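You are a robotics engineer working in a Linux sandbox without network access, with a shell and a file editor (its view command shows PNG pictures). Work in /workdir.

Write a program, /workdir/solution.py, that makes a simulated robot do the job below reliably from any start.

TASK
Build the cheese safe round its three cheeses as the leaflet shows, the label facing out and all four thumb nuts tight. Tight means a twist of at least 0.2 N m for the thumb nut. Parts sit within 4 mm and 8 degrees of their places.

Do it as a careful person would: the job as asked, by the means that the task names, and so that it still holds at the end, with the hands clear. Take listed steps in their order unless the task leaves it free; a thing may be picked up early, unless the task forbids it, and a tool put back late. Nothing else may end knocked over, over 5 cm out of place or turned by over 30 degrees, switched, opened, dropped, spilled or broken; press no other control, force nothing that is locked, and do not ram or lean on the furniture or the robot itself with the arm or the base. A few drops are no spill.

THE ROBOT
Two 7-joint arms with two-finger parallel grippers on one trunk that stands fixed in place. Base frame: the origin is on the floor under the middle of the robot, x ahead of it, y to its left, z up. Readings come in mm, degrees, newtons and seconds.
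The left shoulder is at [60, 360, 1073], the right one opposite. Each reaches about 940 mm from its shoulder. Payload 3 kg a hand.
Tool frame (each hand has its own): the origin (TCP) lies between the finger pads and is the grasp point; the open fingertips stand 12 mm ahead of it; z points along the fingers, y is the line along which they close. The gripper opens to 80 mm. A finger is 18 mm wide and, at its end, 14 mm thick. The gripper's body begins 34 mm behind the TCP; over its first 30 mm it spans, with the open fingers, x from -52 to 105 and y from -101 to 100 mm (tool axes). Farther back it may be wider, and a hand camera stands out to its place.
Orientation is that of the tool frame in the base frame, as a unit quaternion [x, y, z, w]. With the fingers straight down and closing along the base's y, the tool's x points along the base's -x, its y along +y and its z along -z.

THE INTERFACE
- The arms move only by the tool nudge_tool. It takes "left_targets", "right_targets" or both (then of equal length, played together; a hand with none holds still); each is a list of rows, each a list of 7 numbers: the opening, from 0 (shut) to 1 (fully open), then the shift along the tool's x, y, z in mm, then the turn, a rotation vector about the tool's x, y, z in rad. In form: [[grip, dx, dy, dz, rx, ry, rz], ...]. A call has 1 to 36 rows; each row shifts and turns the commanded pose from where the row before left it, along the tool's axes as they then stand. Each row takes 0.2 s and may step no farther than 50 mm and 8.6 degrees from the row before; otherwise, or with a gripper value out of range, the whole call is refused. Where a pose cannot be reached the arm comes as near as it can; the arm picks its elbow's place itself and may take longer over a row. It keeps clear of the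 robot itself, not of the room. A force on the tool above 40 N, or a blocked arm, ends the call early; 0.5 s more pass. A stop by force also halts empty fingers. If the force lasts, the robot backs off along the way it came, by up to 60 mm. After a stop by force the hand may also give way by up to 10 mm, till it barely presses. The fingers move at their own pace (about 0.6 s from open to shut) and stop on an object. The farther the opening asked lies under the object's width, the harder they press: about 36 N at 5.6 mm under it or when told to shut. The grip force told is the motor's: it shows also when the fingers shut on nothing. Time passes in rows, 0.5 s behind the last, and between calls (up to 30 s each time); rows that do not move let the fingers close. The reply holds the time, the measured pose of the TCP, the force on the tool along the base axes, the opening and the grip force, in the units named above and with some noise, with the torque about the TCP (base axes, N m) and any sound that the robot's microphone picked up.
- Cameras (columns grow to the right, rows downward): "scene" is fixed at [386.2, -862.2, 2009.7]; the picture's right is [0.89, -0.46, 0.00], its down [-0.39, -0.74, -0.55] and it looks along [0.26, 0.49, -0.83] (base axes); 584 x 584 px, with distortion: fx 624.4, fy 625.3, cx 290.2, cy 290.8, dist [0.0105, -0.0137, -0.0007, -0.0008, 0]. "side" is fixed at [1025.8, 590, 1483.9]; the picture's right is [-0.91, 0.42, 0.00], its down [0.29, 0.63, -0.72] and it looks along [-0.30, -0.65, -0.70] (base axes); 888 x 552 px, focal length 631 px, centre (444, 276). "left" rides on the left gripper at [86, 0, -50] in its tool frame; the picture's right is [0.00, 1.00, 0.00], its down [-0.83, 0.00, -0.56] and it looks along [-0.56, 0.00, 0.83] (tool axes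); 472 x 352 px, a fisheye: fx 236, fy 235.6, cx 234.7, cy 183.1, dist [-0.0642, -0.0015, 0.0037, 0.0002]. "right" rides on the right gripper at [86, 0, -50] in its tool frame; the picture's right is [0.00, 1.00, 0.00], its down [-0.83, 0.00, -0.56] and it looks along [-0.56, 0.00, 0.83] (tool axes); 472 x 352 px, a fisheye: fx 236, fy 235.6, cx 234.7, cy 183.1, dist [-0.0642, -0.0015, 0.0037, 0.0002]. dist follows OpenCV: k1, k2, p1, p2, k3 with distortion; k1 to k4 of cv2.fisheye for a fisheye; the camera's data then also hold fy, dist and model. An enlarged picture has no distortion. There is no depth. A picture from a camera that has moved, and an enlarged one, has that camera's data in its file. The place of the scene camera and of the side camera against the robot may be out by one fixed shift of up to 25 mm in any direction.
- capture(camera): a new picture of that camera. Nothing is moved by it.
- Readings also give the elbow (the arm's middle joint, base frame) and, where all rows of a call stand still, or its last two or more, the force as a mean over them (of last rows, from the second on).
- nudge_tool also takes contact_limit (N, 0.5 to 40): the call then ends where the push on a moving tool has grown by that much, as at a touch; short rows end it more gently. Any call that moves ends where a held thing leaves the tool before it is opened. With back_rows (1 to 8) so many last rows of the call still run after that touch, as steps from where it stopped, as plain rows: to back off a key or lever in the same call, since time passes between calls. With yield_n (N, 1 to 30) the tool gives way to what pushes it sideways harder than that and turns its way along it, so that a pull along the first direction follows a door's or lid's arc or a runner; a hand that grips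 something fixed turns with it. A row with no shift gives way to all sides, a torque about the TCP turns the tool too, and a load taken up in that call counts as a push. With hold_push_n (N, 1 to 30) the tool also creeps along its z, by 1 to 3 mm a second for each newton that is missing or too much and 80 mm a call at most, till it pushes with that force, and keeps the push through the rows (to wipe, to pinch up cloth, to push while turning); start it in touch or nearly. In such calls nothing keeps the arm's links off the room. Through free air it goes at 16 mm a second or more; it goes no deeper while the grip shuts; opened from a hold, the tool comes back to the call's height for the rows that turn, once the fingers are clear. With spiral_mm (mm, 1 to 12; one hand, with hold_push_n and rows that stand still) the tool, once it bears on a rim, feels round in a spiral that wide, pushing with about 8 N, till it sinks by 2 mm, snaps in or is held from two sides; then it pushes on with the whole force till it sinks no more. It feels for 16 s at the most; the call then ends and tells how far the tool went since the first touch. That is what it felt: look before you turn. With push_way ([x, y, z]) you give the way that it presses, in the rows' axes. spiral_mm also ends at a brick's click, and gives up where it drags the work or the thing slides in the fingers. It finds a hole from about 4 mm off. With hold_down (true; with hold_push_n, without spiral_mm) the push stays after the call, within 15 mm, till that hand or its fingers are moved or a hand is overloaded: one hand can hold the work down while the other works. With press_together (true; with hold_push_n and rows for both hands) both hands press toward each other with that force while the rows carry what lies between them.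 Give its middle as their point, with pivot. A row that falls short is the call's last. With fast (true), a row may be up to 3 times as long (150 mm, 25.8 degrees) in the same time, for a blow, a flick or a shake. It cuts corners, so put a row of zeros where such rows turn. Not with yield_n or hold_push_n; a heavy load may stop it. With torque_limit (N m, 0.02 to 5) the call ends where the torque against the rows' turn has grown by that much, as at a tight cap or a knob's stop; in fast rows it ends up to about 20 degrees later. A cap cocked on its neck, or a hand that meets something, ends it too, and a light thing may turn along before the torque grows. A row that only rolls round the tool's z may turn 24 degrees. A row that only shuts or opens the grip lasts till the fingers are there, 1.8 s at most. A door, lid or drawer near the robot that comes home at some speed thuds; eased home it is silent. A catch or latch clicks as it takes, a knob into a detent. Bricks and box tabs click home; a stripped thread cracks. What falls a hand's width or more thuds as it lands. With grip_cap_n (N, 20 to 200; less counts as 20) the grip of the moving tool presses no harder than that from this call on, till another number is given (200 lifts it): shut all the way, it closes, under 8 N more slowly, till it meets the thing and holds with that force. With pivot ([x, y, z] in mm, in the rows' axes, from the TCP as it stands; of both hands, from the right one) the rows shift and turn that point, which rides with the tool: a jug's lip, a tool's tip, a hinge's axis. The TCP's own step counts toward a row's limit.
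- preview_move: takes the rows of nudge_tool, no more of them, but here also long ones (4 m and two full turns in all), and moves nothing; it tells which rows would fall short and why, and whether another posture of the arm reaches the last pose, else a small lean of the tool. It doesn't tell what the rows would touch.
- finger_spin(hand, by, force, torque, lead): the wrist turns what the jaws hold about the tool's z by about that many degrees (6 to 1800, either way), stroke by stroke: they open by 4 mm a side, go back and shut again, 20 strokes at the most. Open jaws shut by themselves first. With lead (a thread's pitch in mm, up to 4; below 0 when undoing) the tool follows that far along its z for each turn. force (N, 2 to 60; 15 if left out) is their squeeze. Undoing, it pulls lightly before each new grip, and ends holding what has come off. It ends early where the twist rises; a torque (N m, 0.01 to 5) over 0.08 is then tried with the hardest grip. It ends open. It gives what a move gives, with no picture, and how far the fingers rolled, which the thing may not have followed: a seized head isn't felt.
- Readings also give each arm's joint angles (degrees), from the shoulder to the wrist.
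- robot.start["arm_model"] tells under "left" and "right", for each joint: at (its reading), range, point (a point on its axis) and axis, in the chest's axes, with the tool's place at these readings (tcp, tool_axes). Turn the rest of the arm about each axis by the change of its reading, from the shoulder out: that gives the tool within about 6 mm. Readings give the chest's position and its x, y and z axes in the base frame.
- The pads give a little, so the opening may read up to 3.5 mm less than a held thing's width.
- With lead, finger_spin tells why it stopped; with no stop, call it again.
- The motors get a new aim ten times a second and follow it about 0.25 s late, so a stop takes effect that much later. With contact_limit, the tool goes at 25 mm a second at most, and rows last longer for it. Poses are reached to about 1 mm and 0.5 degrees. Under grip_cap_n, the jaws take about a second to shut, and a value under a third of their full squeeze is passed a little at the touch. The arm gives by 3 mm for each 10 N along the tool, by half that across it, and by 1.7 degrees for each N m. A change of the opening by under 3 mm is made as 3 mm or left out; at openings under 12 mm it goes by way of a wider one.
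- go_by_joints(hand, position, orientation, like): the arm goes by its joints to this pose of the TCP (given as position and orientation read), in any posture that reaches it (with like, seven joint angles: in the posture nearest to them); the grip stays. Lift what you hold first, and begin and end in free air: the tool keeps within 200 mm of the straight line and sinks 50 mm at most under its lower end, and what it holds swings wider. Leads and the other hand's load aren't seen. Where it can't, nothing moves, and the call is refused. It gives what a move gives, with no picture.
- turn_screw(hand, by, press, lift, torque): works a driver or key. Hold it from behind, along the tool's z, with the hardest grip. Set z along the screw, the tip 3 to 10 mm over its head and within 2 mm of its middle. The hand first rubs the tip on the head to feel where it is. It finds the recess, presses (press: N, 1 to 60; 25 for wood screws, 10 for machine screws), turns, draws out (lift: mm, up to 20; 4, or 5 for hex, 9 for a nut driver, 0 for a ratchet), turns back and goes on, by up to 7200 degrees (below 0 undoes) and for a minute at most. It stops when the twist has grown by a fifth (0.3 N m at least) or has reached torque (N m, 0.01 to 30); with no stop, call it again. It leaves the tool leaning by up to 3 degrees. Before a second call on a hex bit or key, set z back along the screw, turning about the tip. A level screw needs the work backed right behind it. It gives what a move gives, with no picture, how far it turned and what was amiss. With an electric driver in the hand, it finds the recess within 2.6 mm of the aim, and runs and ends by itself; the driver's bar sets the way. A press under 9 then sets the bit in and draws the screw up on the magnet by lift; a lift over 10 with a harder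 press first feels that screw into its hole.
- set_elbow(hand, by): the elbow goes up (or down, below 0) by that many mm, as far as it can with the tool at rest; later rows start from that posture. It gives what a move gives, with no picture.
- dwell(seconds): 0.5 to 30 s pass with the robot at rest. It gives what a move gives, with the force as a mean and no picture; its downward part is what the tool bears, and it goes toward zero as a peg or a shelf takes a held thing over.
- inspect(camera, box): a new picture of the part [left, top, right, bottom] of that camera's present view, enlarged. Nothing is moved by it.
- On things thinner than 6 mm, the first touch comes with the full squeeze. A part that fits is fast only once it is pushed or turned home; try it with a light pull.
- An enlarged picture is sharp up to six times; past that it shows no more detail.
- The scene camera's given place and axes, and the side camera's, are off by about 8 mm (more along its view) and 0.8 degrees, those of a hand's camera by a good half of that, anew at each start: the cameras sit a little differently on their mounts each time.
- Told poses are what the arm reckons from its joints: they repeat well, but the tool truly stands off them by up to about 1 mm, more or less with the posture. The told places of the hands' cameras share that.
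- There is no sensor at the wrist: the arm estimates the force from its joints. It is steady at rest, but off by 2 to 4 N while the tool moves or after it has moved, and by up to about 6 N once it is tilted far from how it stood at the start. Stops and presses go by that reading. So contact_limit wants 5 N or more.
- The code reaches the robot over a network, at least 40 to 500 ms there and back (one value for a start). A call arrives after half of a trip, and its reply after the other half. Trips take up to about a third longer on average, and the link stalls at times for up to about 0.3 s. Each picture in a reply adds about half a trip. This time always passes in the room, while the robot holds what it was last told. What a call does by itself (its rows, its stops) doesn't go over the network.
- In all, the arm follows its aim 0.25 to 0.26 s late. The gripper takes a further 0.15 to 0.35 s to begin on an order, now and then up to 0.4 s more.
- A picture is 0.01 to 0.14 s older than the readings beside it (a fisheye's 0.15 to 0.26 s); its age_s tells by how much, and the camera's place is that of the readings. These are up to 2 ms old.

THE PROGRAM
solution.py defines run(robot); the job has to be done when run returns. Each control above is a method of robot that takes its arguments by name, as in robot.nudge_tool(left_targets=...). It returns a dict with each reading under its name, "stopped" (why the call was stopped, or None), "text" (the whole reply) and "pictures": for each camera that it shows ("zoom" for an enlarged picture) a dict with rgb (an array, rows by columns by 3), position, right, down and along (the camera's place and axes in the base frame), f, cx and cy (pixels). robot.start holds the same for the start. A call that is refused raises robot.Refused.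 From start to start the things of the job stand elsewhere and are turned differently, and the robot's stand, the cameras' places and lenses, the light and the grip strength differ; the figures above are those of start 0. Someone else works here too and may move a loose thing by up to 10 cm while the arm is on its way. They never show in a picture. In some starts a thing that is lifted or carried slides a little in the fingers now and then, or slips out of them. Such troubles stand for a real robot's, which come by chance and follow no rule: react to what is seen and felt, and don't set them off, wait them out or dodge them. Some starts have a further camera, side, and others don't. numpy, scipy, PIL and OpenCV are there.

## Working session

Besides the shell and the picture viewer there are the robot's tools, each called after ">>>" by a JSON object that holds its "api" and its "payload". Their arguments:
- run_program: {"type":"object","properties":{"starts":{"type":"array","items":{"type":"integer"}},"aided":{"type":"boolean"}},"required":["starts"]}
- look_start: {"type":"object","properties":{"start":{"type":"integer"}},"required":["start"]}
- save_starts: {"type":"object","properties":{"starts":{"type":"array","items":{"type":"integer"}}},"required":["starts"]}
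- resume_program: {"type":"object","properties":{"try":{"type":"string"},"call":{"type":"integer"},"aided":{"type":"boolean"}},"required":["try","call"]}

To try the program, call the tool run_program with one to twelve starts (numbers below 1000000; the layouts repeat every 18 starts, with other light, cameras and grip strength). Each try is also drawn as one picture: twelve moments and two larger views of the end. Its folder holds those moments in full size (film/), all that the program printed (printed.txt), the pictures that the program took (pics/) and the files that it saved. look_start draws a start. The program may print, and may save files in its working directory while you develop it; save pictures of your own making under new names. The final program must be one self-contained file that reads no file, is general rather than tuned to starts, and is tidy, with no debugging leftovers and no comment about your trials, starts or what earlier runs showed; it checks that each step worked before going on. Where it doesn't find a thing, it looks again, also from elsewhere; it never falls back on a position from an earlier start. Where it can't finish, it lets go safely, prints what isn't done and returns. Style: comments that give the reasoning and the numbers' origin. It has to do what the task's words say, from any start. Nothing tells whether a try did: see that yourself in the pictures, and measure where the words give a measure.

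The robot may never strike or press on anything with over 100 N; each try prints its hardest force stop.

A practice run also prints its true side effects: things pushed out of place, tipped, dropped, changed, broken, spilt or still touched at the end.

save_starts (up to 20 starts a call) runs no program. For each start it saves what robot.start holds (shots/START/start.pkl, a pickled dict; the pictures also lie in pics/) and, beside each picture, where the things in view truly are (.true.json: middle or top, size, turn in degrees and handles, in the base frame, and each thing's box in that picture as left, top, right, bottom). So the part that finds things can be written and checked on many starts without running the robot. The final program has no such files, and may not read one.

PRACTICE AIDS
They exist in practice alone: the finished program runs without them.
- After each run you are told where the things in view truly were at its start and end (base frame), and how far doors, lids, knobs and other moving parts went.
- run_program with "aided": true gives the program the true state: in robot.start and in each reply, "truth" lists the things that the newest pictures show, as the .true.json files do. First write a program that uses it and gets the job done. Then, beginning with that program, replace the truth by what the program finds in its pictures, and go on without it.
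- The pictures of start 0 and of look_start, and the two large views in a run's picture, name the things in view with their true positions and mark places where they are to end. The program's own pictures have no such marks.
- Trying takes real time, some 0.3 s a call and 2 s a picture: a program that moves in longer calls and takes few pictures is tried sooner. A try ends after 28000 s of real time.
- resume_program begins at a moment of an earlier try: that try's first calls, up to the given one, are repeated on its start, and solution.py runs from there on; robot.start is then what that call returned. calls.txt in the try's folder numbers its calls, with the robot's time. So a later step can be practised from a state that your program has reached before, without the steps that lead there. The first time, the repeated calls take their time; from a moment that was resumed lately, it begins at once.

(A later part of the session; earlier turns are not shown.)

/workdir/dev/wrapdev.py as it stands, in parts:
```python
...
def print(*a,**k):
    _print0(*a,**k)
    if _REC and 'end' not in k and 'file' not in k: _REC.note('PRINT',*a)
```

```bash
cd /workdir/runs; ../dev/lg 018_start49 1 2 220 | head -30; echo; ../dev/lg 018_start44 5 6 200 | head -100
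```

```text
[17 17] ===== 1 clear the roof out of the way
[18 33] play r6 [ 865.3 -411.7 836.1 270.16 0.01 8.92] w28.6 g0.1 F[-2.3 0.9 -0.7] l10 [ 639.8 469.6 1019.7 180.34 0.23 0.23] w80.0 g0.1 F[ 0.6 -2. 0.8] 
[19 33] fit roof sup 0.95 d [ 0.99 0.25 -0.02 0.02 -0.05 -0.05] at [ 876.06 -413.43 740.17 -90.01 0.05]
[20 35] play r2 [ 872.4 -413.5 792.2 270.24 0.02 9.25] w28.6 g0.0 F[-0.3 0.5 -0.7] 
[21 37] STOP
[21 37] play r6 [ 876.4 -413. 767.2 269.68 -0.03 9.24] w28.6 g0.1 F[-0.4 1. 0.8] CL7 
[22 38] play r1 [ 875.7 -413.1 767.8 269.84 -0.01 8.6 ] w18.5 g23.2 F[ 0.2 -0.6 0.8] 
[23 40] play r1 [ 876.4 -413.2 767.4 269.84 -0.01 8.92] w29.4 g0.0 F[-1.2 1.2 0. ] 
[24 41] play r2 [ 864.7 -413.1 835.8 269.84 -0.01 9.08] w29.4 g0.1 F[-1.7 0.4 -0.6] 
[24 41] PRINT Starting the step again: the fingers stopped at 18 mm, not on the roof.
[25 42] play l2 [ 639.7 469.5 1019.6 180.23 0.23 0.23] w80.0 g0.0 F[ 0.2 -0.9 0.4] r2 [ 864.9 -413.1 835.7 269.84 -0.01 9.08] w29.4 g0.0 F[-0.9 0.1 -1.2] 
[26 47] play r24 [ 865.4 -413. 836.4 89.92 0.01 -9.41] w29.4 g0.1 F[-1.2 0.7 -0.5] 
[27 47] fit roof sup 0.97 d [-1.38 0.19 -0.21 0.05 -0.03 -0.07] at [ 876.25 -412.05 739.95 -90.07 0.06]
[28 49] play r2 [ 872.5 -411.6 791.3 90.16 -0.09 -9. ] w29.4 g0.1 F[-1.5 -0.7 0.8] 
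[29 51] play r6 [ 876.5 -412.4 767.3 89.51 -0.04 -9. ] w29.4 g0.1 F[-1.4 -1.5 0.9] CL7 
[30 52] play r1 [ 875.9 -412.2 766.8 89.66 -0.14 -8.28] w18.5 g23.1 F[ 0.3 0.4 -0.6] 
[31 54] play r1 [ 876.4 -412.2 767.3 89.67 -0.05 -9.16] w28.6 g0.0 F[-2.3 0.4 4.1] 
[32 55] play r2 [ 864.1 -411.6 834.9 89.75 -0.06 -9.49] w28.6 g0.1 F[-0.5 0. -2.4] 
[32 55] PRINT Starting the step again: the fingers stopped at 18 mm, not on the roof.
[33 56] play l2 [ 639.7 469.6 1019.6 180.23 0.23 0.23] w80.0 g0.1 F[-1. -1.3 -0.6] r2 [ 864.9 -412.2 836.1 89.76 0.02 -9.57] w28.6 g0.0 F[-0.9 0.1 0.1] 
[34 61] play r24 [ 865.3 -412.4 835.8 270. -0. 9.24] w28.6 g0.1 F[-0.2 -1. -0.8] 
[35 61] fit roof sup 0.95 d [ 1.41 -0.17 0.01 0.02 -0.04 -0.42] at [ 876.08 -413.46 739.96 -90.49 0.04]
[36 63] play r2 [ 871.9 -412.9 791.3 269.35 0.03 9.33] w28.6 g0.0 F[-2.3 1.3 -0.7] 
[37 65] play r6 [ 876.2 -414.1 767.1 269.43 0.04 8.67] w28.6 g0.1 F[0. 0.1 0.7] CL7 
[38 66] play r1 [ 874.9 -414.2 767.2 269.51 0.05 8.19] w18.5 g23.1 F[ 1. -1.1 0.4] 
[39 67] play r1 [ 875.1 -414. 767.2 269.52 -0.04 8.76] w29.6 g1.1 F[-2.3 1.1 2.6] 
[40 68] play r2 [ 864.1 -413.8 833.7 269.51 0.04 9. ] w29.4 g0.1 F[-1. 0. -1.5] 
[40 68] PRINT Starting the step again: the fingers stopped at 18 mm, not on the roof.
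[41 70] play l2 [ 639.7 469.5 1019.6 180.23 0.23 0.23] w80.0 g0.0 F[ 0.1 -0.6 -1.4] r2 [ 864.3 -413.8 835.8 269.51 0.04 9. ] w29.4 g0.0 F[-0.8 0.2 0.1] 
[42 75] play r24 [ 864.8 -414. 836.2 89.43 0.05 -9.41] w29.4 g0.0 F[-2.1 0.1 -0.5] 

[72 131] ===== 5 goat cheese
[73 137] play r17 [ 635.6 -216.2 815.9 273.49 -0.16 0. ] w58.1 g0.3 F[-2. 0.5 -0.9] 
[74 137] fit goat cheese sup 1.00 d [-1.14 -0.67 0.04 -0. 0. -0. ] at [ 635.79 -212.43 748.19 -86.58 0. ]
[75 138] play r1 [ 635.7 -216.1 795.7 273.49 -0.16 0. ] w58.1 g0.0 F[-1.1 1. -0.7] 
[76 141] play r8 [ 636.1 -214.9 763.6 273.49 0.24 -0.09] w58.1 g0.1 F[-1.9 0.8 -0.4] CL7 
[77 142] play r1 [ 636.2 -214.9 763.7 273.49 0.24 -0.09] w43.7 g8.8 F[-2.2 0.8 -0.3] 
[78 143] play r1 [ 635.7 -215.4 778.1 273.49 0.32 -0.17] w43.7 g8.9 F[-0.8 1.4 -1.6] 
[78 143] INJECT goat cheese right 4 21
[79 145] play r4 [ 696.7 -215.2 778.6 273.49 0.24 -0.09] w43.6 g9.3 F[-2.1 0.5 -2.5] 
[80 147] play r3 [ 696.5 -215.4 778.5 273.49 0.24 -0.09] w63.6 g0.0 F[-2.4 0.6 -1.9] 
[80 147] PRINT Starting the step again: the held thing left the tool (injected).
[81 148] play l2 [ 640.1 469.5 1020.1 180. -0.11 -0.23] w80.0 g0.0 F[0.5 0. 0.4] r2 [ 696.5 -215.4 778.5 273.49 0.24 -0.09] w63.6 g0.1 F[-2.3 0.7 -1.7] 
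[82 150] play r1 [ 696.5 -215.4 778.5 273.49 0.24 -0.09] w57.6 g0.0 F[-2.4 0.5 -1.8] 
[83 153] play r12 [ 696.2 -214.7 830.7 273.49 0.24 -0.09] w57.6 g0.0 F[-1.6 3.1 -2.6] CL12 
[84 156] play r10 [ 742. -232.2 1010. 338.1 -0.13 0.09] w79.6 g0.1 F[-2.7 1.3 -1.5] 
[86 160] play r14 [ 669.8 -255.2 1009. 237.9 -0.15 0.21] w79.6 g0.1 F[-2.1 1.1 -0.8] 
[88 164] play r14 [ 659. -178.8 1010.1 137.69 -0.15 0.07] w79.6 g0.0 F[-1.8 1.2 -1. ] 
[89 164] make_out wide goat cheese sup 0.96 middle [ 695.52 -213.34 755.17] yaw 4 tilt 0 up [-0. 0. 1.]
[90 169] play r4 [ 658.7 -180. 894.9 138.16 0.03 0.26] w79.6 g0.1 F[-3. -0.8 -1.7] 
[92 173] play r14 [ 668.4 -255.7 894.6 237.9 -0. 0. ] w79.6 g0.0 F[-2.4 1.9 -2.3] 
[94 177] play r14 [ 741.9 -232. 895.1 337.99 -0.11 -0.02] w79.6 g0.1 F[-1.6 0. -0.8] 
[95 177] make_out close goat cheese sup 0.99 middle [ 696.15 -212.83 755.47] yaw 1 tilt 0 up [0. 0. 1.]
[96 185] play r21 [ 693.4 -212.9 807.1 183.21 -0.35 -0.22] w57.6 g0.1 F[-0.9 0.9 -0.7] 
[97 185] fit goat cheese sup 0.20 d [-1.27 -1.03 -0.01 0. -0. 0. ] at [ 695.06 -211.62 740.21 -86.82 0. ]
[97 185] PRINT Starting the step again: the goat cheese isn't where it was.
[98 187] play l2 [ 640.1 469.5 1020.1 180. -0.11 -0.23] w80.0 g0.0 F[ 0.7 -0.1 -0.1] r2 [ 693.4 -213. 807.2 183.21 -0.35 -0.22] w57.6 g0.0 F[-0.9 0.8 -0.5] 
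[99 189] play r7 [ 659. -179.3 1009.9 137.91 -0.02 -0.26] w79.6 g0.0 F[-2.1 0.2 -1.3] 
[101 193] play r14 [ 670. -255.6 1009.8 238.15 0.26 -0.01] w79.6 g0.1 F[-1.7 1.2 -0.7] 
[103 198] play r14 [ 743.2 -232. 1009.2 338.21 0.16 -0.2 ] w79.6 g0.0 F[-1.4 1.5 -1. ] 
[104 198] make_out wide goat cheese sup 1.00 middle [ 771.59 -194.04 755.24] yaw -1 tilt 0 up [-0. -0. 1.]
[105 202] play r5 [ 817.4 -212. 895. 337.99 -0.25 0.07] w79.6 g0.0 F[-1.2 0.3 -2.1] 
[107 207] play r14 [ 745.5 -236.3 894.9 238.15 -0.36 0.07] w79.6 g0.0 F[-1.8 1. -2.1] 
[109 211] play r14 [ 734. -160.2 894.9 138.06 -0.04 0.11] w79.6 g0.1 F[-2.7 1.5 -2.9] 
[110 211] make_out close goat cheese sup 1.00 middle [ 771.83 -193.5 755.53] yaw 5 tilt 0 up [-0. 0. 1.]
[111 218] play r18 [ 772.1 -196.4 808.4 273.4 -0.01 -0.32] w57.6 g0.1 F[-0.2 0.5 -1.2] 
[112 218] fit goat cheese sup 1.00 d [-0.55 -0.4 -0.12 0. 0. -0. ] at [ 771.4 -192.98 740.17 -86.72 0. ]
[113 220] play r1 [ 771.3 -195.9 788.7 273.24 0.09 0.24] w57.6 g0.1 F[-1.2 0.9 -1. ] 
[114 222] play r8 [ 771. -195.5 754.5 273.24 0. 0.16] w57.6 g0.1 F[-2.2 0.3 -2.2] CL7 
[115 224] play r1 [ 771. -195.6 754.6 273.24 0. 0.16] w43.7 g8.7 F[-2.6 0.4 -2.6] 
[116 225] play r1 [ 771.5 -195.9 770.1 273.32 -0. -0.16] w43.7 g8.5 F[-1.6 -0.3 -1.6] 
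[117 230] play r20 [ 686.3 -411.6 799.3 262.78 -0.24 -0.1 ] w43.7 g8.4 F[-1.6 0.4 -1.9] 
[118 230] hold goat cheese sup 0.96 d(tool) [-0.61 0.09 0.97 -0.05 -1.93 -0. ] at [-3.7 0.1 15.31 -0.05 -1.93 -0. ]
[119 230] fit base sup 0.33 d [-4.15 6.43 -0.13 -0.01 -0.01 -2.49] at [ 686.95 -456.98 739.87 -99.39 0.01]
[120 230] fit base sup 0.88 d [-24.54 10.32 0.07 -0.12 -0.08 0.12] at [ 693.27 -437.21 740.07 -96.78 0.14]
[121 235] play r8 [ 707.1 -388.6 820.6 263.24 0.62 4.66] w43.7 g8.6 F[-0.3 -1.8 32.1] 
[121 235] PRINT Starting the step again: the right arm ended 22 mm and 5 degrees off its aim.
[122 237] play l2 [ 639.6 470.3 1020.2 180. -0.11 -0.23] w80.0 g0.2 F[ 0.3 0.4 -0.2] r2 [ 707. -388.6 820.5 263.08 0.61 4.66] w43.7 g9.1 F[ 0.5 -1.1 30.4] 
[123 240] play r15 [ 698.9 -388.6 869.9 263.27 2.03 0.04] w43.7 g8.4 F[-1.1 1.9 -3.7] CL12 
[124 243] play r6 [ 707.7 -388.3 821. 263.24 0.8 4.35] w43.7 g8.6 F[ 0.6 1.9 30.2] 
[124 243] PRINT Starting the step again: the right arm ended 22 mm and 4 degrees off its aim.
[125 244] play l2 [ 639.9 469.4 1020.2 180. -0.11 -0.23] w80.0 g0.1 F[ 0.7 -0.4 0.4] r2 [ 707.8 -388.2 820.9 263.24 0.8 4.35] w43.7 g8.6 F[ 1.7 1.9 30.3] 
[126 248] play r15 [ 699. -388.8 869.9 263.27 2.03 0.04] w43.7 g8.6 F[-1.5 1.5 -2.8] CL12 
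[127 250] stopped nudge_tool stopped in row 6 (right hand): the force on the tool passed its limit at 40 N (the readings are from after the
[127 250] play r6 [ 699.6 -388.6 826.6 263.27 1.94 0.11] w43.7 g8.5 F[-0.8 0.8 -1.5] 
[127 250] PRINT Starting the step again: stopped in row 6 (right hand): the force on the tool passed its limit at 40 N (the readings are from after the stop); the commanded pose is now the measured on
[128 252] play l2 [ 639.5 469.6 1020.2 180. -0.11 -0.23] w80.0 g0.0 F[-0.1 -0.2 -0.5] r2 [ 699.2 -388.7 826.7 263.35 2.03 0.04] w43.7 g8.6 F[-2.1 0.7 -1.1] 
[129 255] play r10 [ 699.1 -388.7 872. 263.35 2.03 0.04] w43.7 g8.1 F[-1.5 1. -2.9] CL12 
[130 257] stopped nudge_tool stopped in row 6 (right hand): the force on the tool passed its limit at 40 N (the readings are from after the
[130 257] play r6 [ 700. -388.6 826.5 263.43 2.03 0.04] w43.7 g8.6 F[-2.4 0.1 -0.1] 
[130 257] PRINT Starting the step again: stopped in row 6 (right hand): the force on the tool passed its limit at 40 N (the readings are from after the stop); the commanded pose is now the measured on
[131 258] play l2 [ 639.5 469.7 1020. 180. -0.11 -0.23] w80.0 g0.1 F[ 0.2 -0.7 -1.1] r2 [ 699.7 -388.6 826.7 263.27 2.03 0.04] w43.7 g8.3 F[-1.9 0.3 -0.5] 
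[132 261] play r10 [ 699.3 -389. 871.8 263.27 2.03 0.04] w43.7 g8.4 F[-2.8 -0.4 -3.6] CL12 
[133 264] play r6 [ 706.2 -387.9 820.7 263.15 0.84 4.92] w43.7 g8.2 F[-3.4 0.6 29. ] 
[133 264] PRINT Starting the step again: the right arm ended 22 mm and 5 degrees off its aim.
[134 266] play l2 [ 638.8 469.8 1020.5 180. -0.11 -0.23] w80.0 g0.1 F[0.9 1.1 0. ] r2 [ 706.2 -387.9 820.6 263.15 0.84 4.92] w43.7 g7.8 F[-3.2 0.7 28.7] 
[135 270] play r15 [ 699.2 -389. 870.3 263.27 1.95 -0.05] w43.7 g8.5 F[-1.4 0.1 -2.9] CL12 
[136 272] play r6 [ 706.3 -388.1 820.7 263.24 0.78 4.67] w43.7 g8.7 F[-4. 1.5 30.8] 
[136 272] PRINT Starting the step again: the right arm ended 22 mm and 5 degrees off its aim.
[136 272] EXC Traceback (most recent call last):
[136 272] PRINT 
[137 273] play l2 [ 639.2 469.2 1020.2 180. -0.11 -0.23] w80.0 g0.0 F[0.7 1.7 0.4] r2 [ 706.4 -388.1 820.6 263.23 0.77 4.83] w43.7 g8.7 F[-2.2 1.4 30.5] 
[138 277] play r15 [ 698.6 -388.9 870. 263.27 2.03 0.04] w43.7 g8.7 F[-2.7 0.2 -2. ] CL12 
[139 279] play l2 [ 640.4 469.8 1020. 180. -0.11 -0.23] w80.0 g0.0 F[ 0.7 0.3 -0.6] 
[140 283] play r15 [ 637.2 -217. 799.9 273.08 1.78 -0.21] w43.7 g8.9 F[-2. -0.7 -1.9] 
[141 288] STOP
[141 288] play r24 [ 637.4 -216.2 762.7 273.65 1.87 0.18] w43.7 g8.3 F[-2.4 0.7 -1.5] CL7 
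[142 289] play r1 [ 637.4 -216.2 762.7 273.65 1.87 0.18] w57.8 g0.1 F[-2.5 0.8 -1.8] 
[143 291] play r3 [ 636.1 -215. 814.6 273.65 1.87 0.18] w57.8 g0.0 F[-2.2 0.8 -1.8] 
[144 295] play r18 [ 629.7 -540.2 1019.2 179.77 0.34 0.12] w57.8 g0.1 F[-0.4 1.6 -1.4] 
```

```bash
cd /workdir/runs; ../dev/lg 018_start44 4 5 200 | tail -8; ls 018_start44/ov | sed -n 1,60p | tr '\n' ' '; python3 - <<'E'
import cv2,glob,numpy as np
fs=[f for f in sorted(glob.glob('018_start44/ov/*')) if any(k in f for k in('0071_','0118_','0119_','0120_'))]
print(fs); cv2.imwrite('/tmp/a.png',np.hstack([cv2.imread(f) for f in fs]))
E
```

```text
[65 118] play r5 [ 810.9 -200.4 779.5 190.44 -0.13 -0.22] w21.4 g0.1 F[-1.5 1.3 -0.9] CL7 
[66 120] play r1 [ 810.9 -200.4 779.6 190.44 -0.13 -0.22] w7.5 g24.1 F[-1.7 1.3 -0.4] 
[67 126] play r24 [ 655.7 -539.8 781.1 179.66 0. -0.11] w9.2 g24.1 F[ 0.6 1.6 -1.9] 
[68 127] play r1 [ 655.5 -539.4 780.7 180.23 -0. -0.11] w21.1 g0.1 F[-2.9 1.3 -2.1] 
[69 129] play r3 [ 655.1 -539.7 850.4 180.23 -0. -0.11] w21.1 g0.0 F[-0.8 0.8 -1.7] 
[70 131] play r5 [ 655.4 -539.6 950.2 180.23 -0. -0.11] w21.1 g0.1 F[-1.9 0.8 -3.3] 
[71 131] fit base sup 0.24 d [ 3.52 2.8 0. 0.07 -0.03 -0.87] at [ 670.27 -461.19 740. -91.2 0.07]
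[72 131] fit base sup 0.51 d [ 2.6 12.6 0.18 -0.1 0.01 -6.57] at [ 680.07 -460.33 740.18 -96.9 0.1 ]
0022_roof.jpg 0029_hold_roof.jpg 0034_roof.jpg 0036_base.jpg 0043_base.jpg 0045_rack.jpg 0051_hold_rack.jpg 0052_base.jpg 0054_hold_rack.jpg 0055_base.jpg 0058_hold_rack.jpg 0061_rack.jpg 0063_rack.jpg 0071_base.jpg 0072_base.jpg 0074_goat.jpg 0095_found_goat.jpg 0097_goat.jpg 0110_found_goat.jpg 0112_goat.jpg 0118_hold_goat.jpg 0119_base.jpg 0120_base.jpg ['018_start44/ov/0071_base.jpg', '018_start44/ov/0118_hold_goat.jpg', '018_start44/ov/0119_base.jpg', '018_start44/ov/0120_base.jpg']
```

View /tmp/a.png

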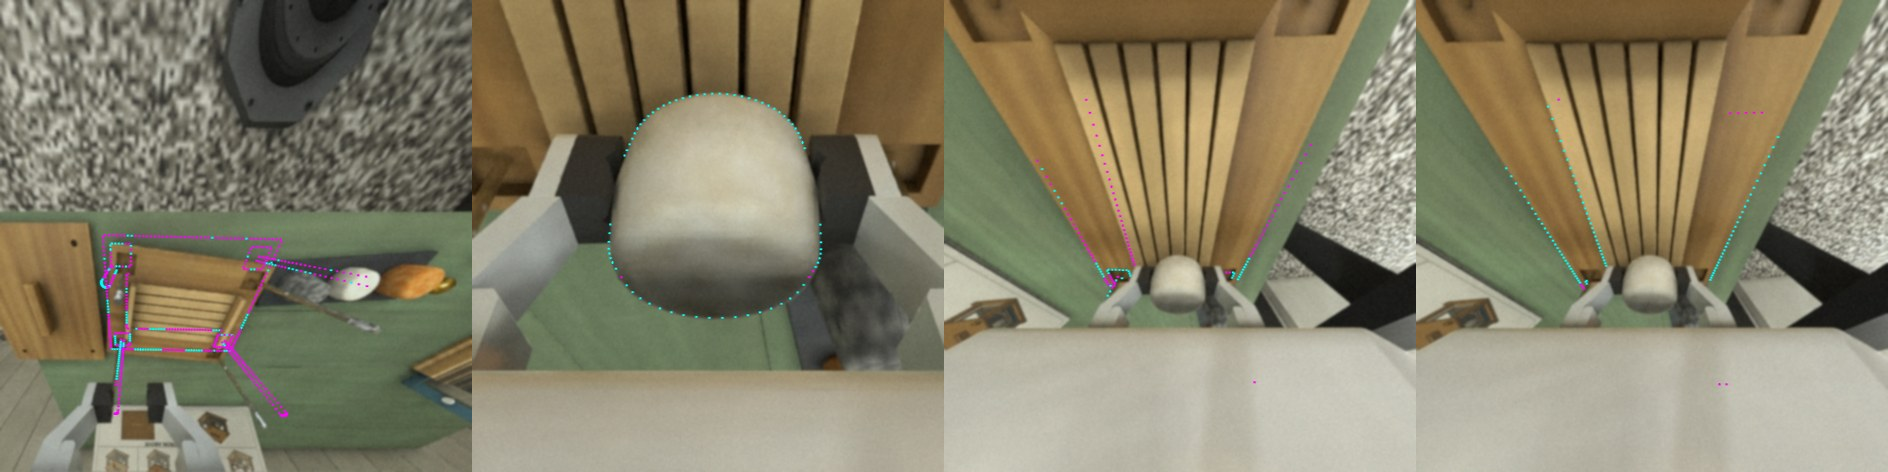

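```bash
cd /workdir/runs; cat 01[678]_*/log.txt | grep -E "fit (base|roof) +sup" | awk '{for(i=1;i<=NF;i++) if($i=="sup") print $4, substr($(i+1),1,3)}' | sort | uniq -c | tr '\n' ';'; echo; grep -E "fit base +sup 0\.[0-6]" 01[678]_*/log.txt | sed 's/  */ /g; s/log.txt//' | cut -c1-130 | head -50
```

```text
      2 base 0.2;      2 base 0.3;      1 base 0.4;      1 base 0.5;      3 base 0.6;     66 base 0.7;    224 base 0.8;    124 base 0.9;      1 roof 0.0;      1 roof 0.1;      1 roof 0.2;      1 roof 0.6;     13 roof 0.7;     31 roof 0.8;     89 roof 0.9;      1 roof 1.0;
016_start20/:[225 368] fit base sup 0.69 d [ 0.11 -0.34 0.04 -0.09 -0.09 0.33] at [ 678.74 -430.97 740.04 -94.65 0.13]
016_start20/:[441 739] fit base sup 0.69 d [-0.04 0.21 0.28 -0.06 -0.03 -0.09] at [ 678.47 -431.04 740.28 -94.55 0.07]
017_start27/:[233 416] fit base sup 0.68 d [-0.56 -0.46 0.66 -0.06 -0.02 -0.05] at [ 664.51 -461.52 740.66 -89.67 0.06]
017_start30/:[69 142] fit base sup 0.39 d [ 1.72 3.06 -0.06 -0.01 0.06 -3.94] at [ 673.99 -448.56 739.94 -92.8 0.06]
017_start37/:[113 216] fit base sup 0.46 d [-0.13 4.98 -0.01 -0.05 -0.04 -1.46] at [ 675.79 -436.35 739.99 -92.19 0.06]
017_start37/:[124 244] fit base sup 0.29 d [-0.22 -0.47 -0.42 -0.09 0.17 -0.04] at [ 675.33 -436.12 739.58 -92.23 0.19]
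018_start44/:[71 131] fit base sup 0.24 d [ 3.52 2.8 0. 0.07 -0.03 -0.87] at [ 670.27 -461.19 740. -91.2 0.07]
018_start44/:[72 131] fit base sup 0.51 d [ 2.6 12.6 0.18 -0.1 0.01 -6.57] at [ 680.07 -460.33 740.18 -96.9 0.1 ]
018_start44/:[119 230] fit base sup 0.33 d [-4.15 6.43 -0.13 -0.01 -0.01 -2.49] at [ 686.95 -456.98 739.87 -99.39 0.01]
```

```bash
cd /workdir/runs; ../dev/lg 018_start45 8 9 170 | grep -v "l2 \[" | awk 'NR<4 || /fit|hold|make_out close|PRINT|INJ|CL[67]/' | cut -c1-150 | head -75
```

```text
[290 495] ===== 8 post 1
[291 500] play r17 [617.6 140.6 908.4 359.43 -0.23 0.34] w38.8 g0.1 F[ 0.6 -1. 0.5] 
[292 500] fit post sup 0.89 d [ 1.45 -0.72 -0.05 0.02 0.09 1.23] at [616.06 138.34 739.95 -89.59 0.09]
[294 503] play r7 [615.9 138.1 862.4 360.46 -0.23 0.23] w38.8 g0.0 F[1.3 0.9 0.5] CL7 
[296 505] INJECT post right 15 35
[299 512] PRINT Starting the step again: the held thing left the tool (injected).
[315 544] make_out close post sup 0.99 middle [732.59 -1.94 804.98] yaw -130 tilt 0 up [-0. -0. 1.]
[317 555] fit post sup 1.00 d [-0.39 -0.33 -0.07 -0.15 0.05 0.02] at [ 732.51 -1.35 739.91 -129.66 0.16]
[319 558] play r7 [733.1 -1.8 861.3 230.31 0.35 0.21] w39.4 g0.0 F[ 0.5 -0.1 1.6] CL7 
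[323 569] hold post sup 0.99 d(tool) [-0.27 0.33 -0.16 -0.16 0.19 -0.11] at [ -0.27 0.67 121.23 -0.16 -0.06 -0.11]
[325 572] fit base sup 0.85 d [-0.33 -0.45 -0.02 -0.04 0.03 0.53] at [ 673.59 -458.76 739.98 -89.93 0.05]
[327 576] play r7 [ 743.6 -553.3 1021.4 90.16 0.08 0.08] w25.8 g32.2 F[ 0.8 -0.3 0.2] CL6 
[328 580] play r28 [ 743.2 -553.1 931.7 90.16 0.08 0.08] w0.0 g23.3 F[1.5 0.5 0.2] CL7 
[328 580] PRINT Starting the step again: stopped in row 18 (right hand): the held thing left the tool; the commanded pose is now the measured one.
[343 625] make_out close post sup 0.28 middle [ 744.79 -458.86 772.99] yaw -180 tilt 90 up [0. 1. 0.]
[349 642] make_out close post sup 0.50 middle [ 669.22 -569.55 773.79] yaw 90 tilt 90 up [ 0.17 0.99 -0. ]
[355 668] make_out close post sup 0.38 middle [ 699.24 -454. 919.02] yaw 10 tilt 90 up [-0. 1. -0.]
[357 676] fit post sup 0.98 d [-0.72 -0.63 -0.13 0.07 -0.05 -0.16] at [672.09 153.67 739.85 85.42 0.08]
[359 679] play l6 [672.3 154. 861.4 85.54 0.07 0.41] w38.4 g0.1 F[0.5 0.9 1.4] CL7 
[364 685] hold post sup 0.92 d(tool) [-0.55 0.23 -0.81 -0.47 -0.07 0.05] at [ -1.1 1.24 121.74 -0.47 -0.08 0.05]
[366 688] play l5 [739.7 -19.8 862.5 120.1 -0.02 0.26] w25.8 g31.8 F[-2.3 0. 3.6] CL7 
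[369 691] fit post sup 0.97 d [-0.54 0.84 -0.14 0.08 -0. -0.3 ] at [739.54 -20.89 739.86 119.7 0.08]
[371 696] fit post sup 0.99 d [ 0.8 0.46 0.31 0.02 -0.11 0.72] at [738.75 -20.42 740.17 120.42 0.12]
[373 699] play r7 [738.2 -20.8 862. 210.38 -0.03 -0.11] w39.4 g0.0 F[ 2.9 -1.3 1.6] CL7 
[376 705] PRINT Starting the step again: stopped in row 18 (right hand): the held thing left the tool; the commanded pose is now the measured one.
[391 750] make_out close post sup 0.42 middle [ 678.59 -362.04 773.01] yaw 90 tilt 90 up [-0. 1. 0.]
[397 767] make_out close post sup 0.96 middle [ 881.62 -219.96 752.44] yaw 84 tilt 90 up [ 0. 1. -0.]
[400 776] fit post sup 0.96 d [-0.67 0.21 2.39 0.01 0.09 -0. ] at [ 819.27 -214.25 752.7 84.24 90.06]
[402 780] play r8 [ 828.9 -215.7 757. 174.07 -24.97 -0.26] w39.4 g0.0 F[ 0.8 -2.4 -0.2] CL7 
[415 786] PRINT Starting the step again: stopped in row 4 (right hand): the held thing left the tool; the commanded pose is now the measured one.
[431 813] make_out close post sup 0.96 middle [ 863.71 -216.5 752.76] yaw 85 tilt 90 up [ 0. 1. -0.]
[434 824] fit post sup 0.95 d [-0.63 -0.02 -0.56 0. -0.16 -0. ] at [ 798.38 -211.01 752.79 84.49 90.06]
[436 828] play r8 [ 808.4 -211.5 756.8 354.25 24.87 -0.02] w38.4 g0.0 F[-0.1 -2. 0.4] CL7 
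[443 841] hold post sup 0.96 d(tool) [-0.04 0.34 1.19 -0.04 0.46 0.15] at [107.36 0.66 54.55 50.88 51.07 79.27]
[445 844] play r5 [ 797.3 -225.5 861.7 120.17 -65.45 0.39] w25.8 g31.9 F[ 0.4 -1.7 5. ] CL7 
[462 879] make_out close post sup 0.98 middle [ 798.58 -229.55 804.83] yaw 120 tilt 0 up [0. 0. 1.]
[464 891] fit post sup 0.99 d [ 0.68 -0.26 0.01 -0.01 -0.13 -0.42] at [ 798.39 -228.78 739.84 119.34 0.13]
[466 894] play r6 [ 798.4 -229.1 862.5 209.29 -0.08 0.14] w38.4 g0.0 F[ 0.4 -0.5 1.1] CL7 
[470 898] hold post sup 0.96 d(tool) [-0.42 0.43 -0.2 0.02 0.1 -0.05] at [ -0.11 0.38 122.36 0.18 0.15 89.95]
[472 903] fit base sup 0.81 d [-0.71 -0.92 0. -0.22 -0.03 0.04] at [ 672.67 -458.05 740. -89.89 0.22]
[474 906] play r7 [ 742.8 -553.3 1022.9 180.23 -0.23 -0.23] w25.8 g31.8 F[ 0.9 -0.5 -0.5] CL6 
[475 908] play r28 [ 742.8 -553.4 1012.3 180.23 -0.23 -0.11] w25.8 g32.0 F[0.4 0.1 0.6] CL7 
[477 910] play r27 [ 742.7 -553.6 1012.1 180.23 -0.34 -0.11] w25.8 g32.1 F[ 0.4 -0.2 0.2] CL7 
[479 912] play r27 [ 742.8 -553.6 1012. 179.77 -0.34 -0. ] w25.8 g32.0 F[ 1.9 -0.7 0.7] CL7 
[480 913] PRINT Starting the step again: the post sticks on its way down.
[484 918] hold post sup 0.96 d(tool) [-0.16 0.02 -0.24 -0.12 0.17 -0.07] at [ 0.09 0.67 122.12 0.22 0.38 89.88]
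[486 920] fit base sup 0.82 d [-0.29 0.51 0.13 -0.18 -0.06 0.03] at [ 673.18 -457.76 740.13 -89.85 0.19]
[488 923] play r7 [ 742.8 -552.9 1022.8 179.77 -0.34 0.11] w25.8 g31.7 F[ 1.7 -0.6 -0.4] CL6 
[489 925] play r28 [ 742.5 -552.8 1011.9 179.77 -0.34 0.11] w25.8 g31.6 F[ 0.6 -0.1 1.1] CL7 
[491 927] play r27 [ 742.7 -552.8 1011.7 179.77 -0.34 0.11] w25.8 g32.2 F[2. 0.8 1.1] CL7 
[493 929] play r27 [ 742.6 -552.7 1011.8 179.77 -0.34 0.11] w25.8 g31.7 F[ 1.7 -1.7 1. ] CL7 
[494 930] PRINT Starting the step again: the post sticks on its way down.
[498 935] hold post sup 0.97 d(tool) [-0.09 0.01 -0.28 -0.04 0.25 -0.07] at [ 0.54 0.76 121.84 0.38 0.61 89.8 ]
[500 937] fit base sup 0.80 d [ 0.41 -0.53 0.17 -0.18 -0.01 -0.06] at [ 672.65 -458.18 740.17 -89.92 0.18]
[502 941] play r7 [ 742. -553.7 1021.9 179.77 -0.92 0.23] w25.8 g32.0 F[ 1.2 -0.4 0.2] CL6 
[503 942] play r28 [ 742.6 -554. 1012. 179.77 -0.8 0.23] w25.8 g31.9 F[ 1.3 -0.8 1.2] CL7 
[505 944] play r27 [ 742.3 -553.9 1011.8 179.77 -0.8 0.23] w25.8 g32.5 F[ 1.1 -1. -0.2] CL7 
[507 946] play r27 [ 742.6 -554.2 1011.7 179.77 -0.8 0.23] w25.8 g32.1 F[ 0.8 -2. 1.4] CL7 
[508 947] PRINT Starting the step again: the post sticks on its way down.
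[512 952] hold post sup 0.97 d(tool) [-0.05 0.01 -0.13 -0.03 0.38 -0.03] at [ 1.29 0.84 121.71 0.65 0.93 89.77]
[514 954] fit base sup 0.84 d [ 0.31 0.36 0.03 -0.18 -0.05 0.04] at [ 673.01 -458.49 740.03 -89.88 0.19]
[516 958] play r8 [ 742.8 -553.4 1021.7 179.77 -1.38 -0. ] w25.8 g31.7 F[ 0.6 -0.4 -0.2] CL6 
[517 960] play r28 [ 743. -553.6 1011.8 179.77 -1.38 0.11] w25.8 g31.5 F[ 1.5 -1.5 0.2] CL7 
[519 962] play r27 [ 743. -553.5 1011.5 179.77 -1.15 -0. ] w25.8 g31.9 F[ 0.8 -0.9 0. ] CL7 
[521 964] play r27 [ 743.1 -553.9 1011.3 179.77 -1.26 0.11] w25.8 g32.1 F[ 0.3 -0.8 1.1] CL7 
[522 965] PRINT Starting the step again: the post sticks on its way down.
[522 965] PRINT 
```

```bash
cd /workdir/runs; ../dev/lg 018_start47 9 13 170 | grep -E "=====|fit post|hold|make_out|PRINT|INJ|fit l" | cut -c1-150 | head -75; echo; ../dev/lg 018_start47 1 3 170 | cut -c1-170 | grep -v "make_out wide" | head -48
```

```text
[166 297] ===== 9 post 2
[168 301] fit post sup 0.99 d [ 1.66 -0.38 -0.25 -0.08 -0.06 0.4 ] at [615.61 185.49 739.15 120.13 0.1 ]
[172 306] INJECT post right 14 29
[175 313] PRINT Starting the step again: the held thing left the tool (injected).
[185 328] make_out wide post sup 0.75 middle [ 702.58 -114.18 756.52] yaw 142 tilt 91 up [ 0.45 0.9 -0.01]
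[191 340] make_out close post sup 0.88 middle [ 702.47 -114.13 756.94] yaw 143 tilt 90 up [ 0.46 0.89 -0. ]
[193 349] fit post sup 0.97 d [ 0.55 -0.48 -0.25 -0.07 -0.02 0.24] at [668.44 233.21 739.33 31.17 0.07]
[198 354] INJECT post left 12 13
[201 360] PRINT Starting the step again: the held thing left the tool (injected).
[211 376] make_out wide post sup 0.85 middle [714.03 92.77 752.54] yaw 19 tilt 90 up [-0. 1. -0.]
[217 389] make_out close post sup 0.95 middle [713.54 92.76 752.46] yaw 19 tilt 90 up [ 0. 1. -0.]
[219 397] fit post sup 0.99 d [-0.62 -1.03 -0.4 -0.03 0.09 0.52] at [ 700.28 347.23 739.22 -164.13 0.1 ]
[226 407] hold post sup 0.99 d(tool) [-0.22 -0.14 -0.28 0.07 0.01 -0.16] at [ -0.77 -0.28 121.7 0.07 -0.31 -0.16]
[231 412] fit post sup 0.84 d [ 0.06 -0.75 -0.22 -0.02 0.03 0.32] at [630.62 100.42 739.78 120.32 0.04]
[233 420] fit post sup 0.99 d [ 1.11 0.51 0.03 0. 0.01 -0.95] at [629.62 101.12 739.81 119.37 0.01]
[239 432] hold post sup 0.98 d(tool) [-0.25 0.4 0.3 0.17 0.09 -0.03] at [ 0.11 0.03 122.09 0.01 -0.27 179.99]
[248 449] fit post sup 0.98 d [ 2.09 -0.46 -0.67 0.05 -0.27 -0.6 ] at [ 757.82 -356.03 753.64 174.42 0.27]
[248 449] ===== 10 post 3
[252 462] play r5 [ 746.5 -147.3 771.8 322.7 0.04 -0.11] w80.0 g0.1 F[-1.2 -0.9 0.4] {'hold_push_n': 15, 'push_way': [0.0006153176127674407, -0.004427
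[260 473] make_out wide post sup 0.82 middle [ 715.56 -123.97 752.46] yaw 143 tilt 90 up [ 0. 1. -0.]
[266 487] make_out close post sup 0.96 middle [ 715.32 -123.47 752.57] yaw 143 tilt 90 up [-0. 1. -0.]
[269 494] fit post sup 0.97 d [ 0.62 -0.36 -0.41 0. 0.05 0. ] at [ 675.13 -175.09 752.25 142.69 90.04]
[277 506] hold post sup 0.95 d(tool) [-0.07 0.32 -0.24 -0.03 -0.56 0.16] at [113.88 0.65 35.14 57.8 57.99 75.96]
[290 527] make_out wide post sup 0.84 middle [ 749.1 -178.64 804.42] yaw 30 tilt 0 up [ 0. -0. 1.]
[296 544] make_out close post sup 0.95 middle [ 748.69 -178.49 804.52] yaw 30 tilt 0 up [ 0. -0. 1.]
[298 555] fit post sup 1.00 d [ 1.11 0.43 -0.15 -0.04 -0.05 -0.45] at [ 749.51 -177.55 739.36 29.83 0.07]
[304 562] hold post sup 0.99 d(tool) [-0.05 0.49 -0.31 0.22 0.22 0.18] at [ 1.28 0.03 121.11 -0.75 0.35 -179.83]
[313 582] fit post sup 0.97 d [ 1.14 0.91 -0.79 -0.06 -0.33 -0.48] at [ 605.48 -532.95 753.28 -5.49 0.34]
[313 582] ===== 11 post 4
[322 599] hold nut sup 0.94 d(tool) [ 0. 0.29 -0.57 -0. -0. -0. ] at [-0.17 0.29 14.11 -0. -0.16 -0. ]
[336 616] hold nut sup 0.88 d(tool) [ 0. 0.28 -0.13 -0. -0. -0. ] at [-0.31 0.28 14.8 -0. 0.21 -0. ]
[346 634] play l17 [745.3 -55.9 780.6 208.94 -20.59 -0.04] w79.5 g0.1 F[ 1.6 2.9 15. ] {'hold_push_n': 15, 'push_way': [0.34013748365493224, -0.002501
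[355 649] make_out wide post sup 0.80 middle [744.84 -54.76 752.36] yaw 27 tilt 90 up [0. 1. 0.]
[361 661] make_out close post sup 0.97 middle [744.63 -54.6 752.47] yaw 27 tilt 90 up [0. 1. 0.]
[364 669] fit post sup 0.99 d [ 0.03 -0.1 -1.05 0.03 -0.18 0. ] at [714.96 4.41 752.27 26.54 89.94]
[375 683] hold post sup 0.91 d(tool) [-0.16 0.45 -0.97 0.06 -1.94 0.02] at [-109.17 0.36 48.97 52.27 -52.17 -78.6 ]
[386 699] make_out wide post sup 0.79 middle [ 741.57 -124.27 804.3 ] yaw -59 tilt 0 up [ 0. -0. 1.]
[392 714] make_out close post sup 1.00 middle [ 741.75 -123.5 804.48] yaw -60 tilt 0 up [0. 0. 1.]
[394 725] fit post sup 1.00 d [-0.2 0.45 -0.17 0.03 -0.04 0.25] at [ 742.16 -123.07 739.31 -59.6 0.05]
[400 733] hold post sup 0.99 d(tool) [-0.1 0.42 -0.16 0.15 0.16 0.05] at [ 0.41 0.11 122.43 0.04 0.2 -89.96]
[409 751] fit post sup 0.96 d [ 0.48 0.57 -0.72 -0.16 -0.04 0.07] at [ 620.95 -344.28 753.56 -94.97 0.16]
[409 751] ===== 12 long panel
[414 759] fit long panel sup 0.36 d [-20.11 -3.42 -0.18 -0.02 0.03 0.82] at [838.24 211.46 747.9 144.14 0.03]
[414 759] PRINT Starting the step again: the long panel isn't where it was.
[424 777] make_out wide long panel sup 0.55 middle [872.81 246.63 801.92] yaw 143 tilt 0 up [-0. -0. 1.]
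[430 789] make_out close long panel sup 0.46 middle [871.27 245.9 802.96] yaw 143 tilt 0 up [ 0. -0.01 1. ]
[430 789] make_out wide long panel sup 0.40 middle [820.82 221.65 809.2 ] yaw 143 tilt 0 up [ 0. -0. 1.]
[430 789] make_out wide long panel sup 0.47 middle [789.57 180.01 809.02] yaw 143 tilt 0 up [ 0. -0. 1.]
[436 812] make_out close long panel sup 0.49 middle [789.61 179.95 809.38] yaw 143 tilt 0 up [-0. -0. 1.]
[436 812] make_out wide long panel sup 0.27 middle [797.28 303.64 801.68] yaw 143 tilt 0 up [ 0. -0. 1.]
[436 812] make_out wide long panel sup 0.47 middle [789.55 180.02 809.02] yaw 143 tilt 0 up [ 0. -0. 1.]
[442 832] make_out close long panel sup 0.50 middle [789.74 179.66 809.34] yaw 143 tilt 0 up [-0. -0. 1.]
[454 851] make_out wide long panel sup 0.55 middle [820.83 221.01 809.36] yaw 143 tilt 0 up [-0. -0. 1.]
[460 873] make_out close long panel sup 0.47 middle [820.81 221.65 809.27] yaw 143 tilt 0 up [-0. -0. 1.]
[460 873] make_out wide long panel sup 0.48 middle [791.74 178.17 809.16] yaw 143 tilt 0 up [0. 0. 1.]
[466 891] make_out close long panel sup 0.52 middle [789.72 179.82 809.34] yaw 143 tilt 0 up [-0. -0. 1.]
[466 891] make_out wide long panel sup 0.55 middle [820.86 220.99 809.36] yaw 143 tilt 0 up [-0. -0. 1.]
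[472 908] make_out close long panel sup 0.48 middle [820.76 221.36 809.39] yaw 143 tilt 0 up [-0. -0. 1.]
[477 921] fit long panel sup 0.67 d [-21.69 -0.89 0.19 -0.03 -0.03 -0.28] at [807.57 167.44 748.02 142.52 0.05]
[477 921] PRINT 

[18 17] ===== 1 clear the roof out of the way
[19 38] play r25 [ 817.4 -333.5 788.2 84.16 0.08 0.09] w80.0 g0.2 F[-0.8 -1.5 -0.1] l10 [ 640.1 469.2 1020.2 179.89 -0. 0.23] w80.0 g0.0 F[-0.3 -0.6 0.4] 
[20 40] play r5 [ 817.6 -333.8 771.8 84.32 0.08 0.08] w80.0 g0.2 F[-1.5 -1.6 0.8] CL7 
[21 44] STOP
[21 44] play r19 [ 818.2 -333.4 762.9 84.32 0.08 0.08] w80.0 g0.0 F[-2. -0.8 3.8] CL7 
[22 45] play r4 [ 791.3 -353.1 762.8 84.32 0.08 -0.08] w78.9 g0.1 F[ 5.9 0.1 12.6] {'hold_push_n': 15, 'push_way': [-0.0013429091494942076, 0.0014830039937037372, 0.99999
[23 46] play r2 [ 787.2 -353.7 793.3 84.32 0.08 0.08] w80.0 g0.0 F[-0.9 -1.1 0.6] 
[24 47] play l2 [ 640.1 469.2 1020.2 179.89 -0. 0.23] w80.0 g0.1 F[-0.7 -1.7 0.4] r2 [ 787.4 -353.9 793.2 84.32 0.08 0.08] w80.0 g0.1 F[-0.9 -1.1 0.5] 
[25 49] play r7 [ 794.1 -421.3 1008.9 116.81 0.29 0.18] w80.0 g0.0 F[-0.1 -1. 1.8] 
[27 53] play r14 [ 777.5 -496.4 1009.1 216.98 -0. -0. ] w80.0 g0.1 F[ 0.4 -0.6 -0.3] 
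[29 56] play r14 [ 818.9 -493.1 1008.7 317.18 -0.11 -0.04] w80.0 g0.1 F[-1.1 -0.3 1.3] 
[31 61] play r4 [ 831.9 -494.9 894.7 317.08 -0.11 -0.04] w80.0 g0.0 F[-1.7 -0.3 0.8] 
[33 64] play r14 [ 778.2 -496.1 895.1 216.83 -0.54 0.18] w80.0 g0.1 F[ 0.1 -0.7 0.7] 
[35 68] play r14 [ 794.4 -420.9 894.5 117.07 -0.2 -0.12] w80.0 g0.0 F[-1.1 -1.5 2.2] 
[36 68] make_out close roof sup 0.99 middle [ 817.48 -465.2 756.57] yaw 84 tilt 0 up [-0. -0. 1.]
[36 68] DRAGGED roof aim [ 808.86 -465.75] got [ 817.48 -465.2 756.57]
[37 75] play r20 [ 817.2 -464.5 835.6 264.73 0.34 -0.31] w29.3 g0.1 F[-0.7 -0.9 1.4] 
[38 75] fit roof sup 0.98 d [-0.23 -0.08 0.28 0.03 -0.09 -0.16] at [ 817.45 -464.99 739.85 -95.83 0.1 ]
[39 76] play r2 [ 817.4 -464.8 791. 264.09 -0.08 -0.09] w29.3 g0.1 F[-1.8 -1. 1.9] 
[40 78] play r6 [ 817.7 -465.2 766.5 264.09 -0.08 -0.09] w29.3 g0.1 F[-1.1 -0.7 2.4] CL7 
[41 79] play r1 [ 817.4 -465.3 766.7 264.16 -0.02 0.32] w16.0 g20.9 F[-1.5 -0.7 1.8] 
[42 80] play r1 [ 817.7 -464.4 780.9 264.16 -0.09 0.08] w16.0 g20.9 F[-0.9 0.2 -4.4] 
[43 81] play r1 [ 816.7 -464.2 795.9 264.16 -0.09 0.08] w16.0 g21.3 F[ 0.4 -0.8 -4. ] 
[44 86] play r19 [ 678.9 -689.2 787.5 180.23 -0. 0. ] w16.0 g21.1 F[-0.3 -1. -3. ] 
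[45 86] hold roof sup 0.97 d(tool) [-0.02 0.02 0.27 -0.02 0.1 0.12] at [-0.28 0.03 27.12 -0.02 0.21 0.12]
[46 87] play r1 [ 679.7 -689.7 772.8 179.66 -0.46 0.11] w16.0 g21.7 F[-0.8 -0.7 -1.8] 
[47 88] play r5 [ 679.5 -689.8 766.7 180.23 -0.23 0. ] w16.0 g21.2 F[-1.5 -1.5 1.5] CL7 
[48 89] play r1 [ 679.5 -689.8 766.8 180.23 -0.23 0. ] w29.0 g0.1 F[-1.9 -1.4 2. ] 
[49 90] play r3 [ 678.9 -689.3 836.4 180.23 -0.23 0. ] w29.0 g0.0 F[0.5 1.2 0.7] 
[50 90] fit roof sup 0.93 d [ 0.25 -0.14 0.02 -0.01 0.03 0.07] at [ 679.75 -689.86 740.02 -179.93 0.03]
[50 90] ===== 2 bring the base within reach
[52 100] play l31 [762. -99.1 798.7 -8.8 28.09 0.19] w80.0 g0.1 F[ 0.5 -0.9 1. ] r7 [ 630.8 -540.3 1019.6 180.11 -0. -0. ] w29.0 g0.1 F[-0.5 -0.5 0.4] 
[53 102] play l5 [761.7 -99.1 781.8 -9.39 27.97 0.21] w80.0 g0.0 F[ 1.3 -1.2 0.2] CL7 
[54 105] STOP
[54 105] play l19 [ 762.3 -100.1 775.2 -9.39 27.97 0.21] w80.0 g0.1 F[-0.5 -1.5 0.1] CL7 
[55 106] play l5 [ 755.3 -138. 775. -8.87 28.43 0. ] w79.9 g0.0 F[4.3 0.8 9.3] {'hold_push_n': 15, 'push_way': [-0.4690623015099001, 0.003266865719415653, 0.8831590371448
[56 107] play l2 [ 752. -138.7 806.7 -9.04 27.83 0.23] w80.0 g0.2 F[ 0.3 -1.2 -0.1] 
[57 108] play l2 [ 752.1 -138.8 807.5 -9. 27.84 0.11] w80.0 g0.1 F[ 0.9 -1. -0.5] r2 [ 630.8 -540.3 1019.6 180.11 -0. -0. ] w29.0 g0.1 F[-0.4 -0.3 0.7] 
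[59 114] play r12 [ 770.8 -176.6 1010.4 145.45 -0.25 0.04] w79.8 g0.0 F[-0.5 -1.8 0.1] l30 [ 728.3 -10.8 1018.3 30.14 21.92 -0.17] w80.0 g0.0 F[-0.5 -1.3 0. ] 
[59 114] PRINT Starting the step again: right hand out of reach, approached as far as the arm can.
[60 115] play l2 [ 728.5 -10.9 1018.3 30.28 21.89 -0.31] w80.0 g0.0 F[ 0.7 -0.8 -0.2] r2 [ 770.7 -176.5 1010.9 145.56 -0.25 0.04] w79.8 g0.1 F[-0.7 -1.2 0.1] 
[61 118] play r10 [ 631.1 -540.8 1020.1 180.11 0.11 -0.34] w79.8 g0.0 F[ 0.1 -0.7 1.1] 
[64 128] play r12 [ 792.4 -119.1 1010.6 140.12 0.15 -0.07] w79.8 g0.1 F[-0.3 0.1 0. ] l20 [ 638.5 469.2 1021.4 180.34 -0. -0.34] w80.0 g0.1 F[ 1.2 -2.5 0.3] 
[66 131] play r14 [ 813.1 -193.4 1010.9 240.26 -0.06 -0.1 ] w79.8 g0.1 F[ 0.2 -0.5 1. ] 
[68 135] play r14 [ 809. -184.1 1010.4 340.08 -0.21 -0.15] w79.8 g0.0 F[-1.1 -0.6 0. ] 
[70 141] play r3 [ 812.2 -151.8 952.7 342.64 0.15 -0.21] w79.8 g0.1 F[-1.1 -1.2 1.5] 
[72 145] play r14 [ 816. -160.4 953.3 242.26 -0.41 -0.02] w79.8 g0.1 F[-1.7 -1.1 1.3] 
[74 148] play r14 [790.2 -89.4 952.8 142.3 -0.03 -0.25] w79.8 g0.0 F[-0.1 -0.2 0.1] 
```

```bash
cd /workdir/runs; ls 018_start47/ov | grep found | tr '\n' ' '; python3 - <<'E'
import cv2,glob,numpy as np
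fs=[f for f in sorted(glob.glob('018_start47/ov/*found_post*')) if any(k in f for k in('0217_','0266_','0361_'))]
cv2.imwrite('/tmp/a.png',np.vstack([cv2.imread(f) for f in fs]))
E
cat ../dev/pics.py; grep -n "def load_record" -A12 ../dev/devtools.py
```

```text
0036_found_roof.jpg 0075_found_base.jpg 0191_found_post.jpg 0217_found_post.jpg 0266_found_post.jpg 0296_found_post.jpg 0361_found_post.jpg 0392_found_post.jpg 0430_found_long.jpg 0436_found_long.jpg 0442_found_long.jpg 0460_found_long.jpg 0466_found_long.jpg 0472_found_long.jpg # pics.py RUN out cols scale i j k ...   (call numbers as in log.txt)
import sys; exec(open('/workdir/dev/load.py').read())
R=load_record('/workdir/runs/'+sys.argv[1]); ims=[]
for i in map(int,sys.argv[5:]):
    for c,p in decoded(R[i][2])['pictures'].items():
        im=cv2.resize(p['rgb'],None,fx=float(sys.argv[4]),fy=float(sys.argv[4]),interpolation=cv2.INTER_AREA); cv2.putText(im,str(i),(3,14),0,.5,(255,255,0),1); ims.append(im)
sheet(ims,sys.argv[2],int(sys.argv[3]))
29:def load_record(d):
30-    out=[]
31-    with open(d+'/record.pkl','rb') as f:
32-        while True:
33-            try: n,kw,r=pickle.load(f)
34-            except Exception: break
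35-            out.append((n,kw,r))
36-    return out
37-def decoded(r):
38-    r=dict(r); r['pictures']={c:{**{k:v for k,v in p.items() if k!='png'},'rgb':cv2.imdecode(p['png'],1)} for c,p in r['pictures'].items()}
39-    return r
40-def views_of(d,cams,only=None,off=0):
41-    V={}; last=None
```

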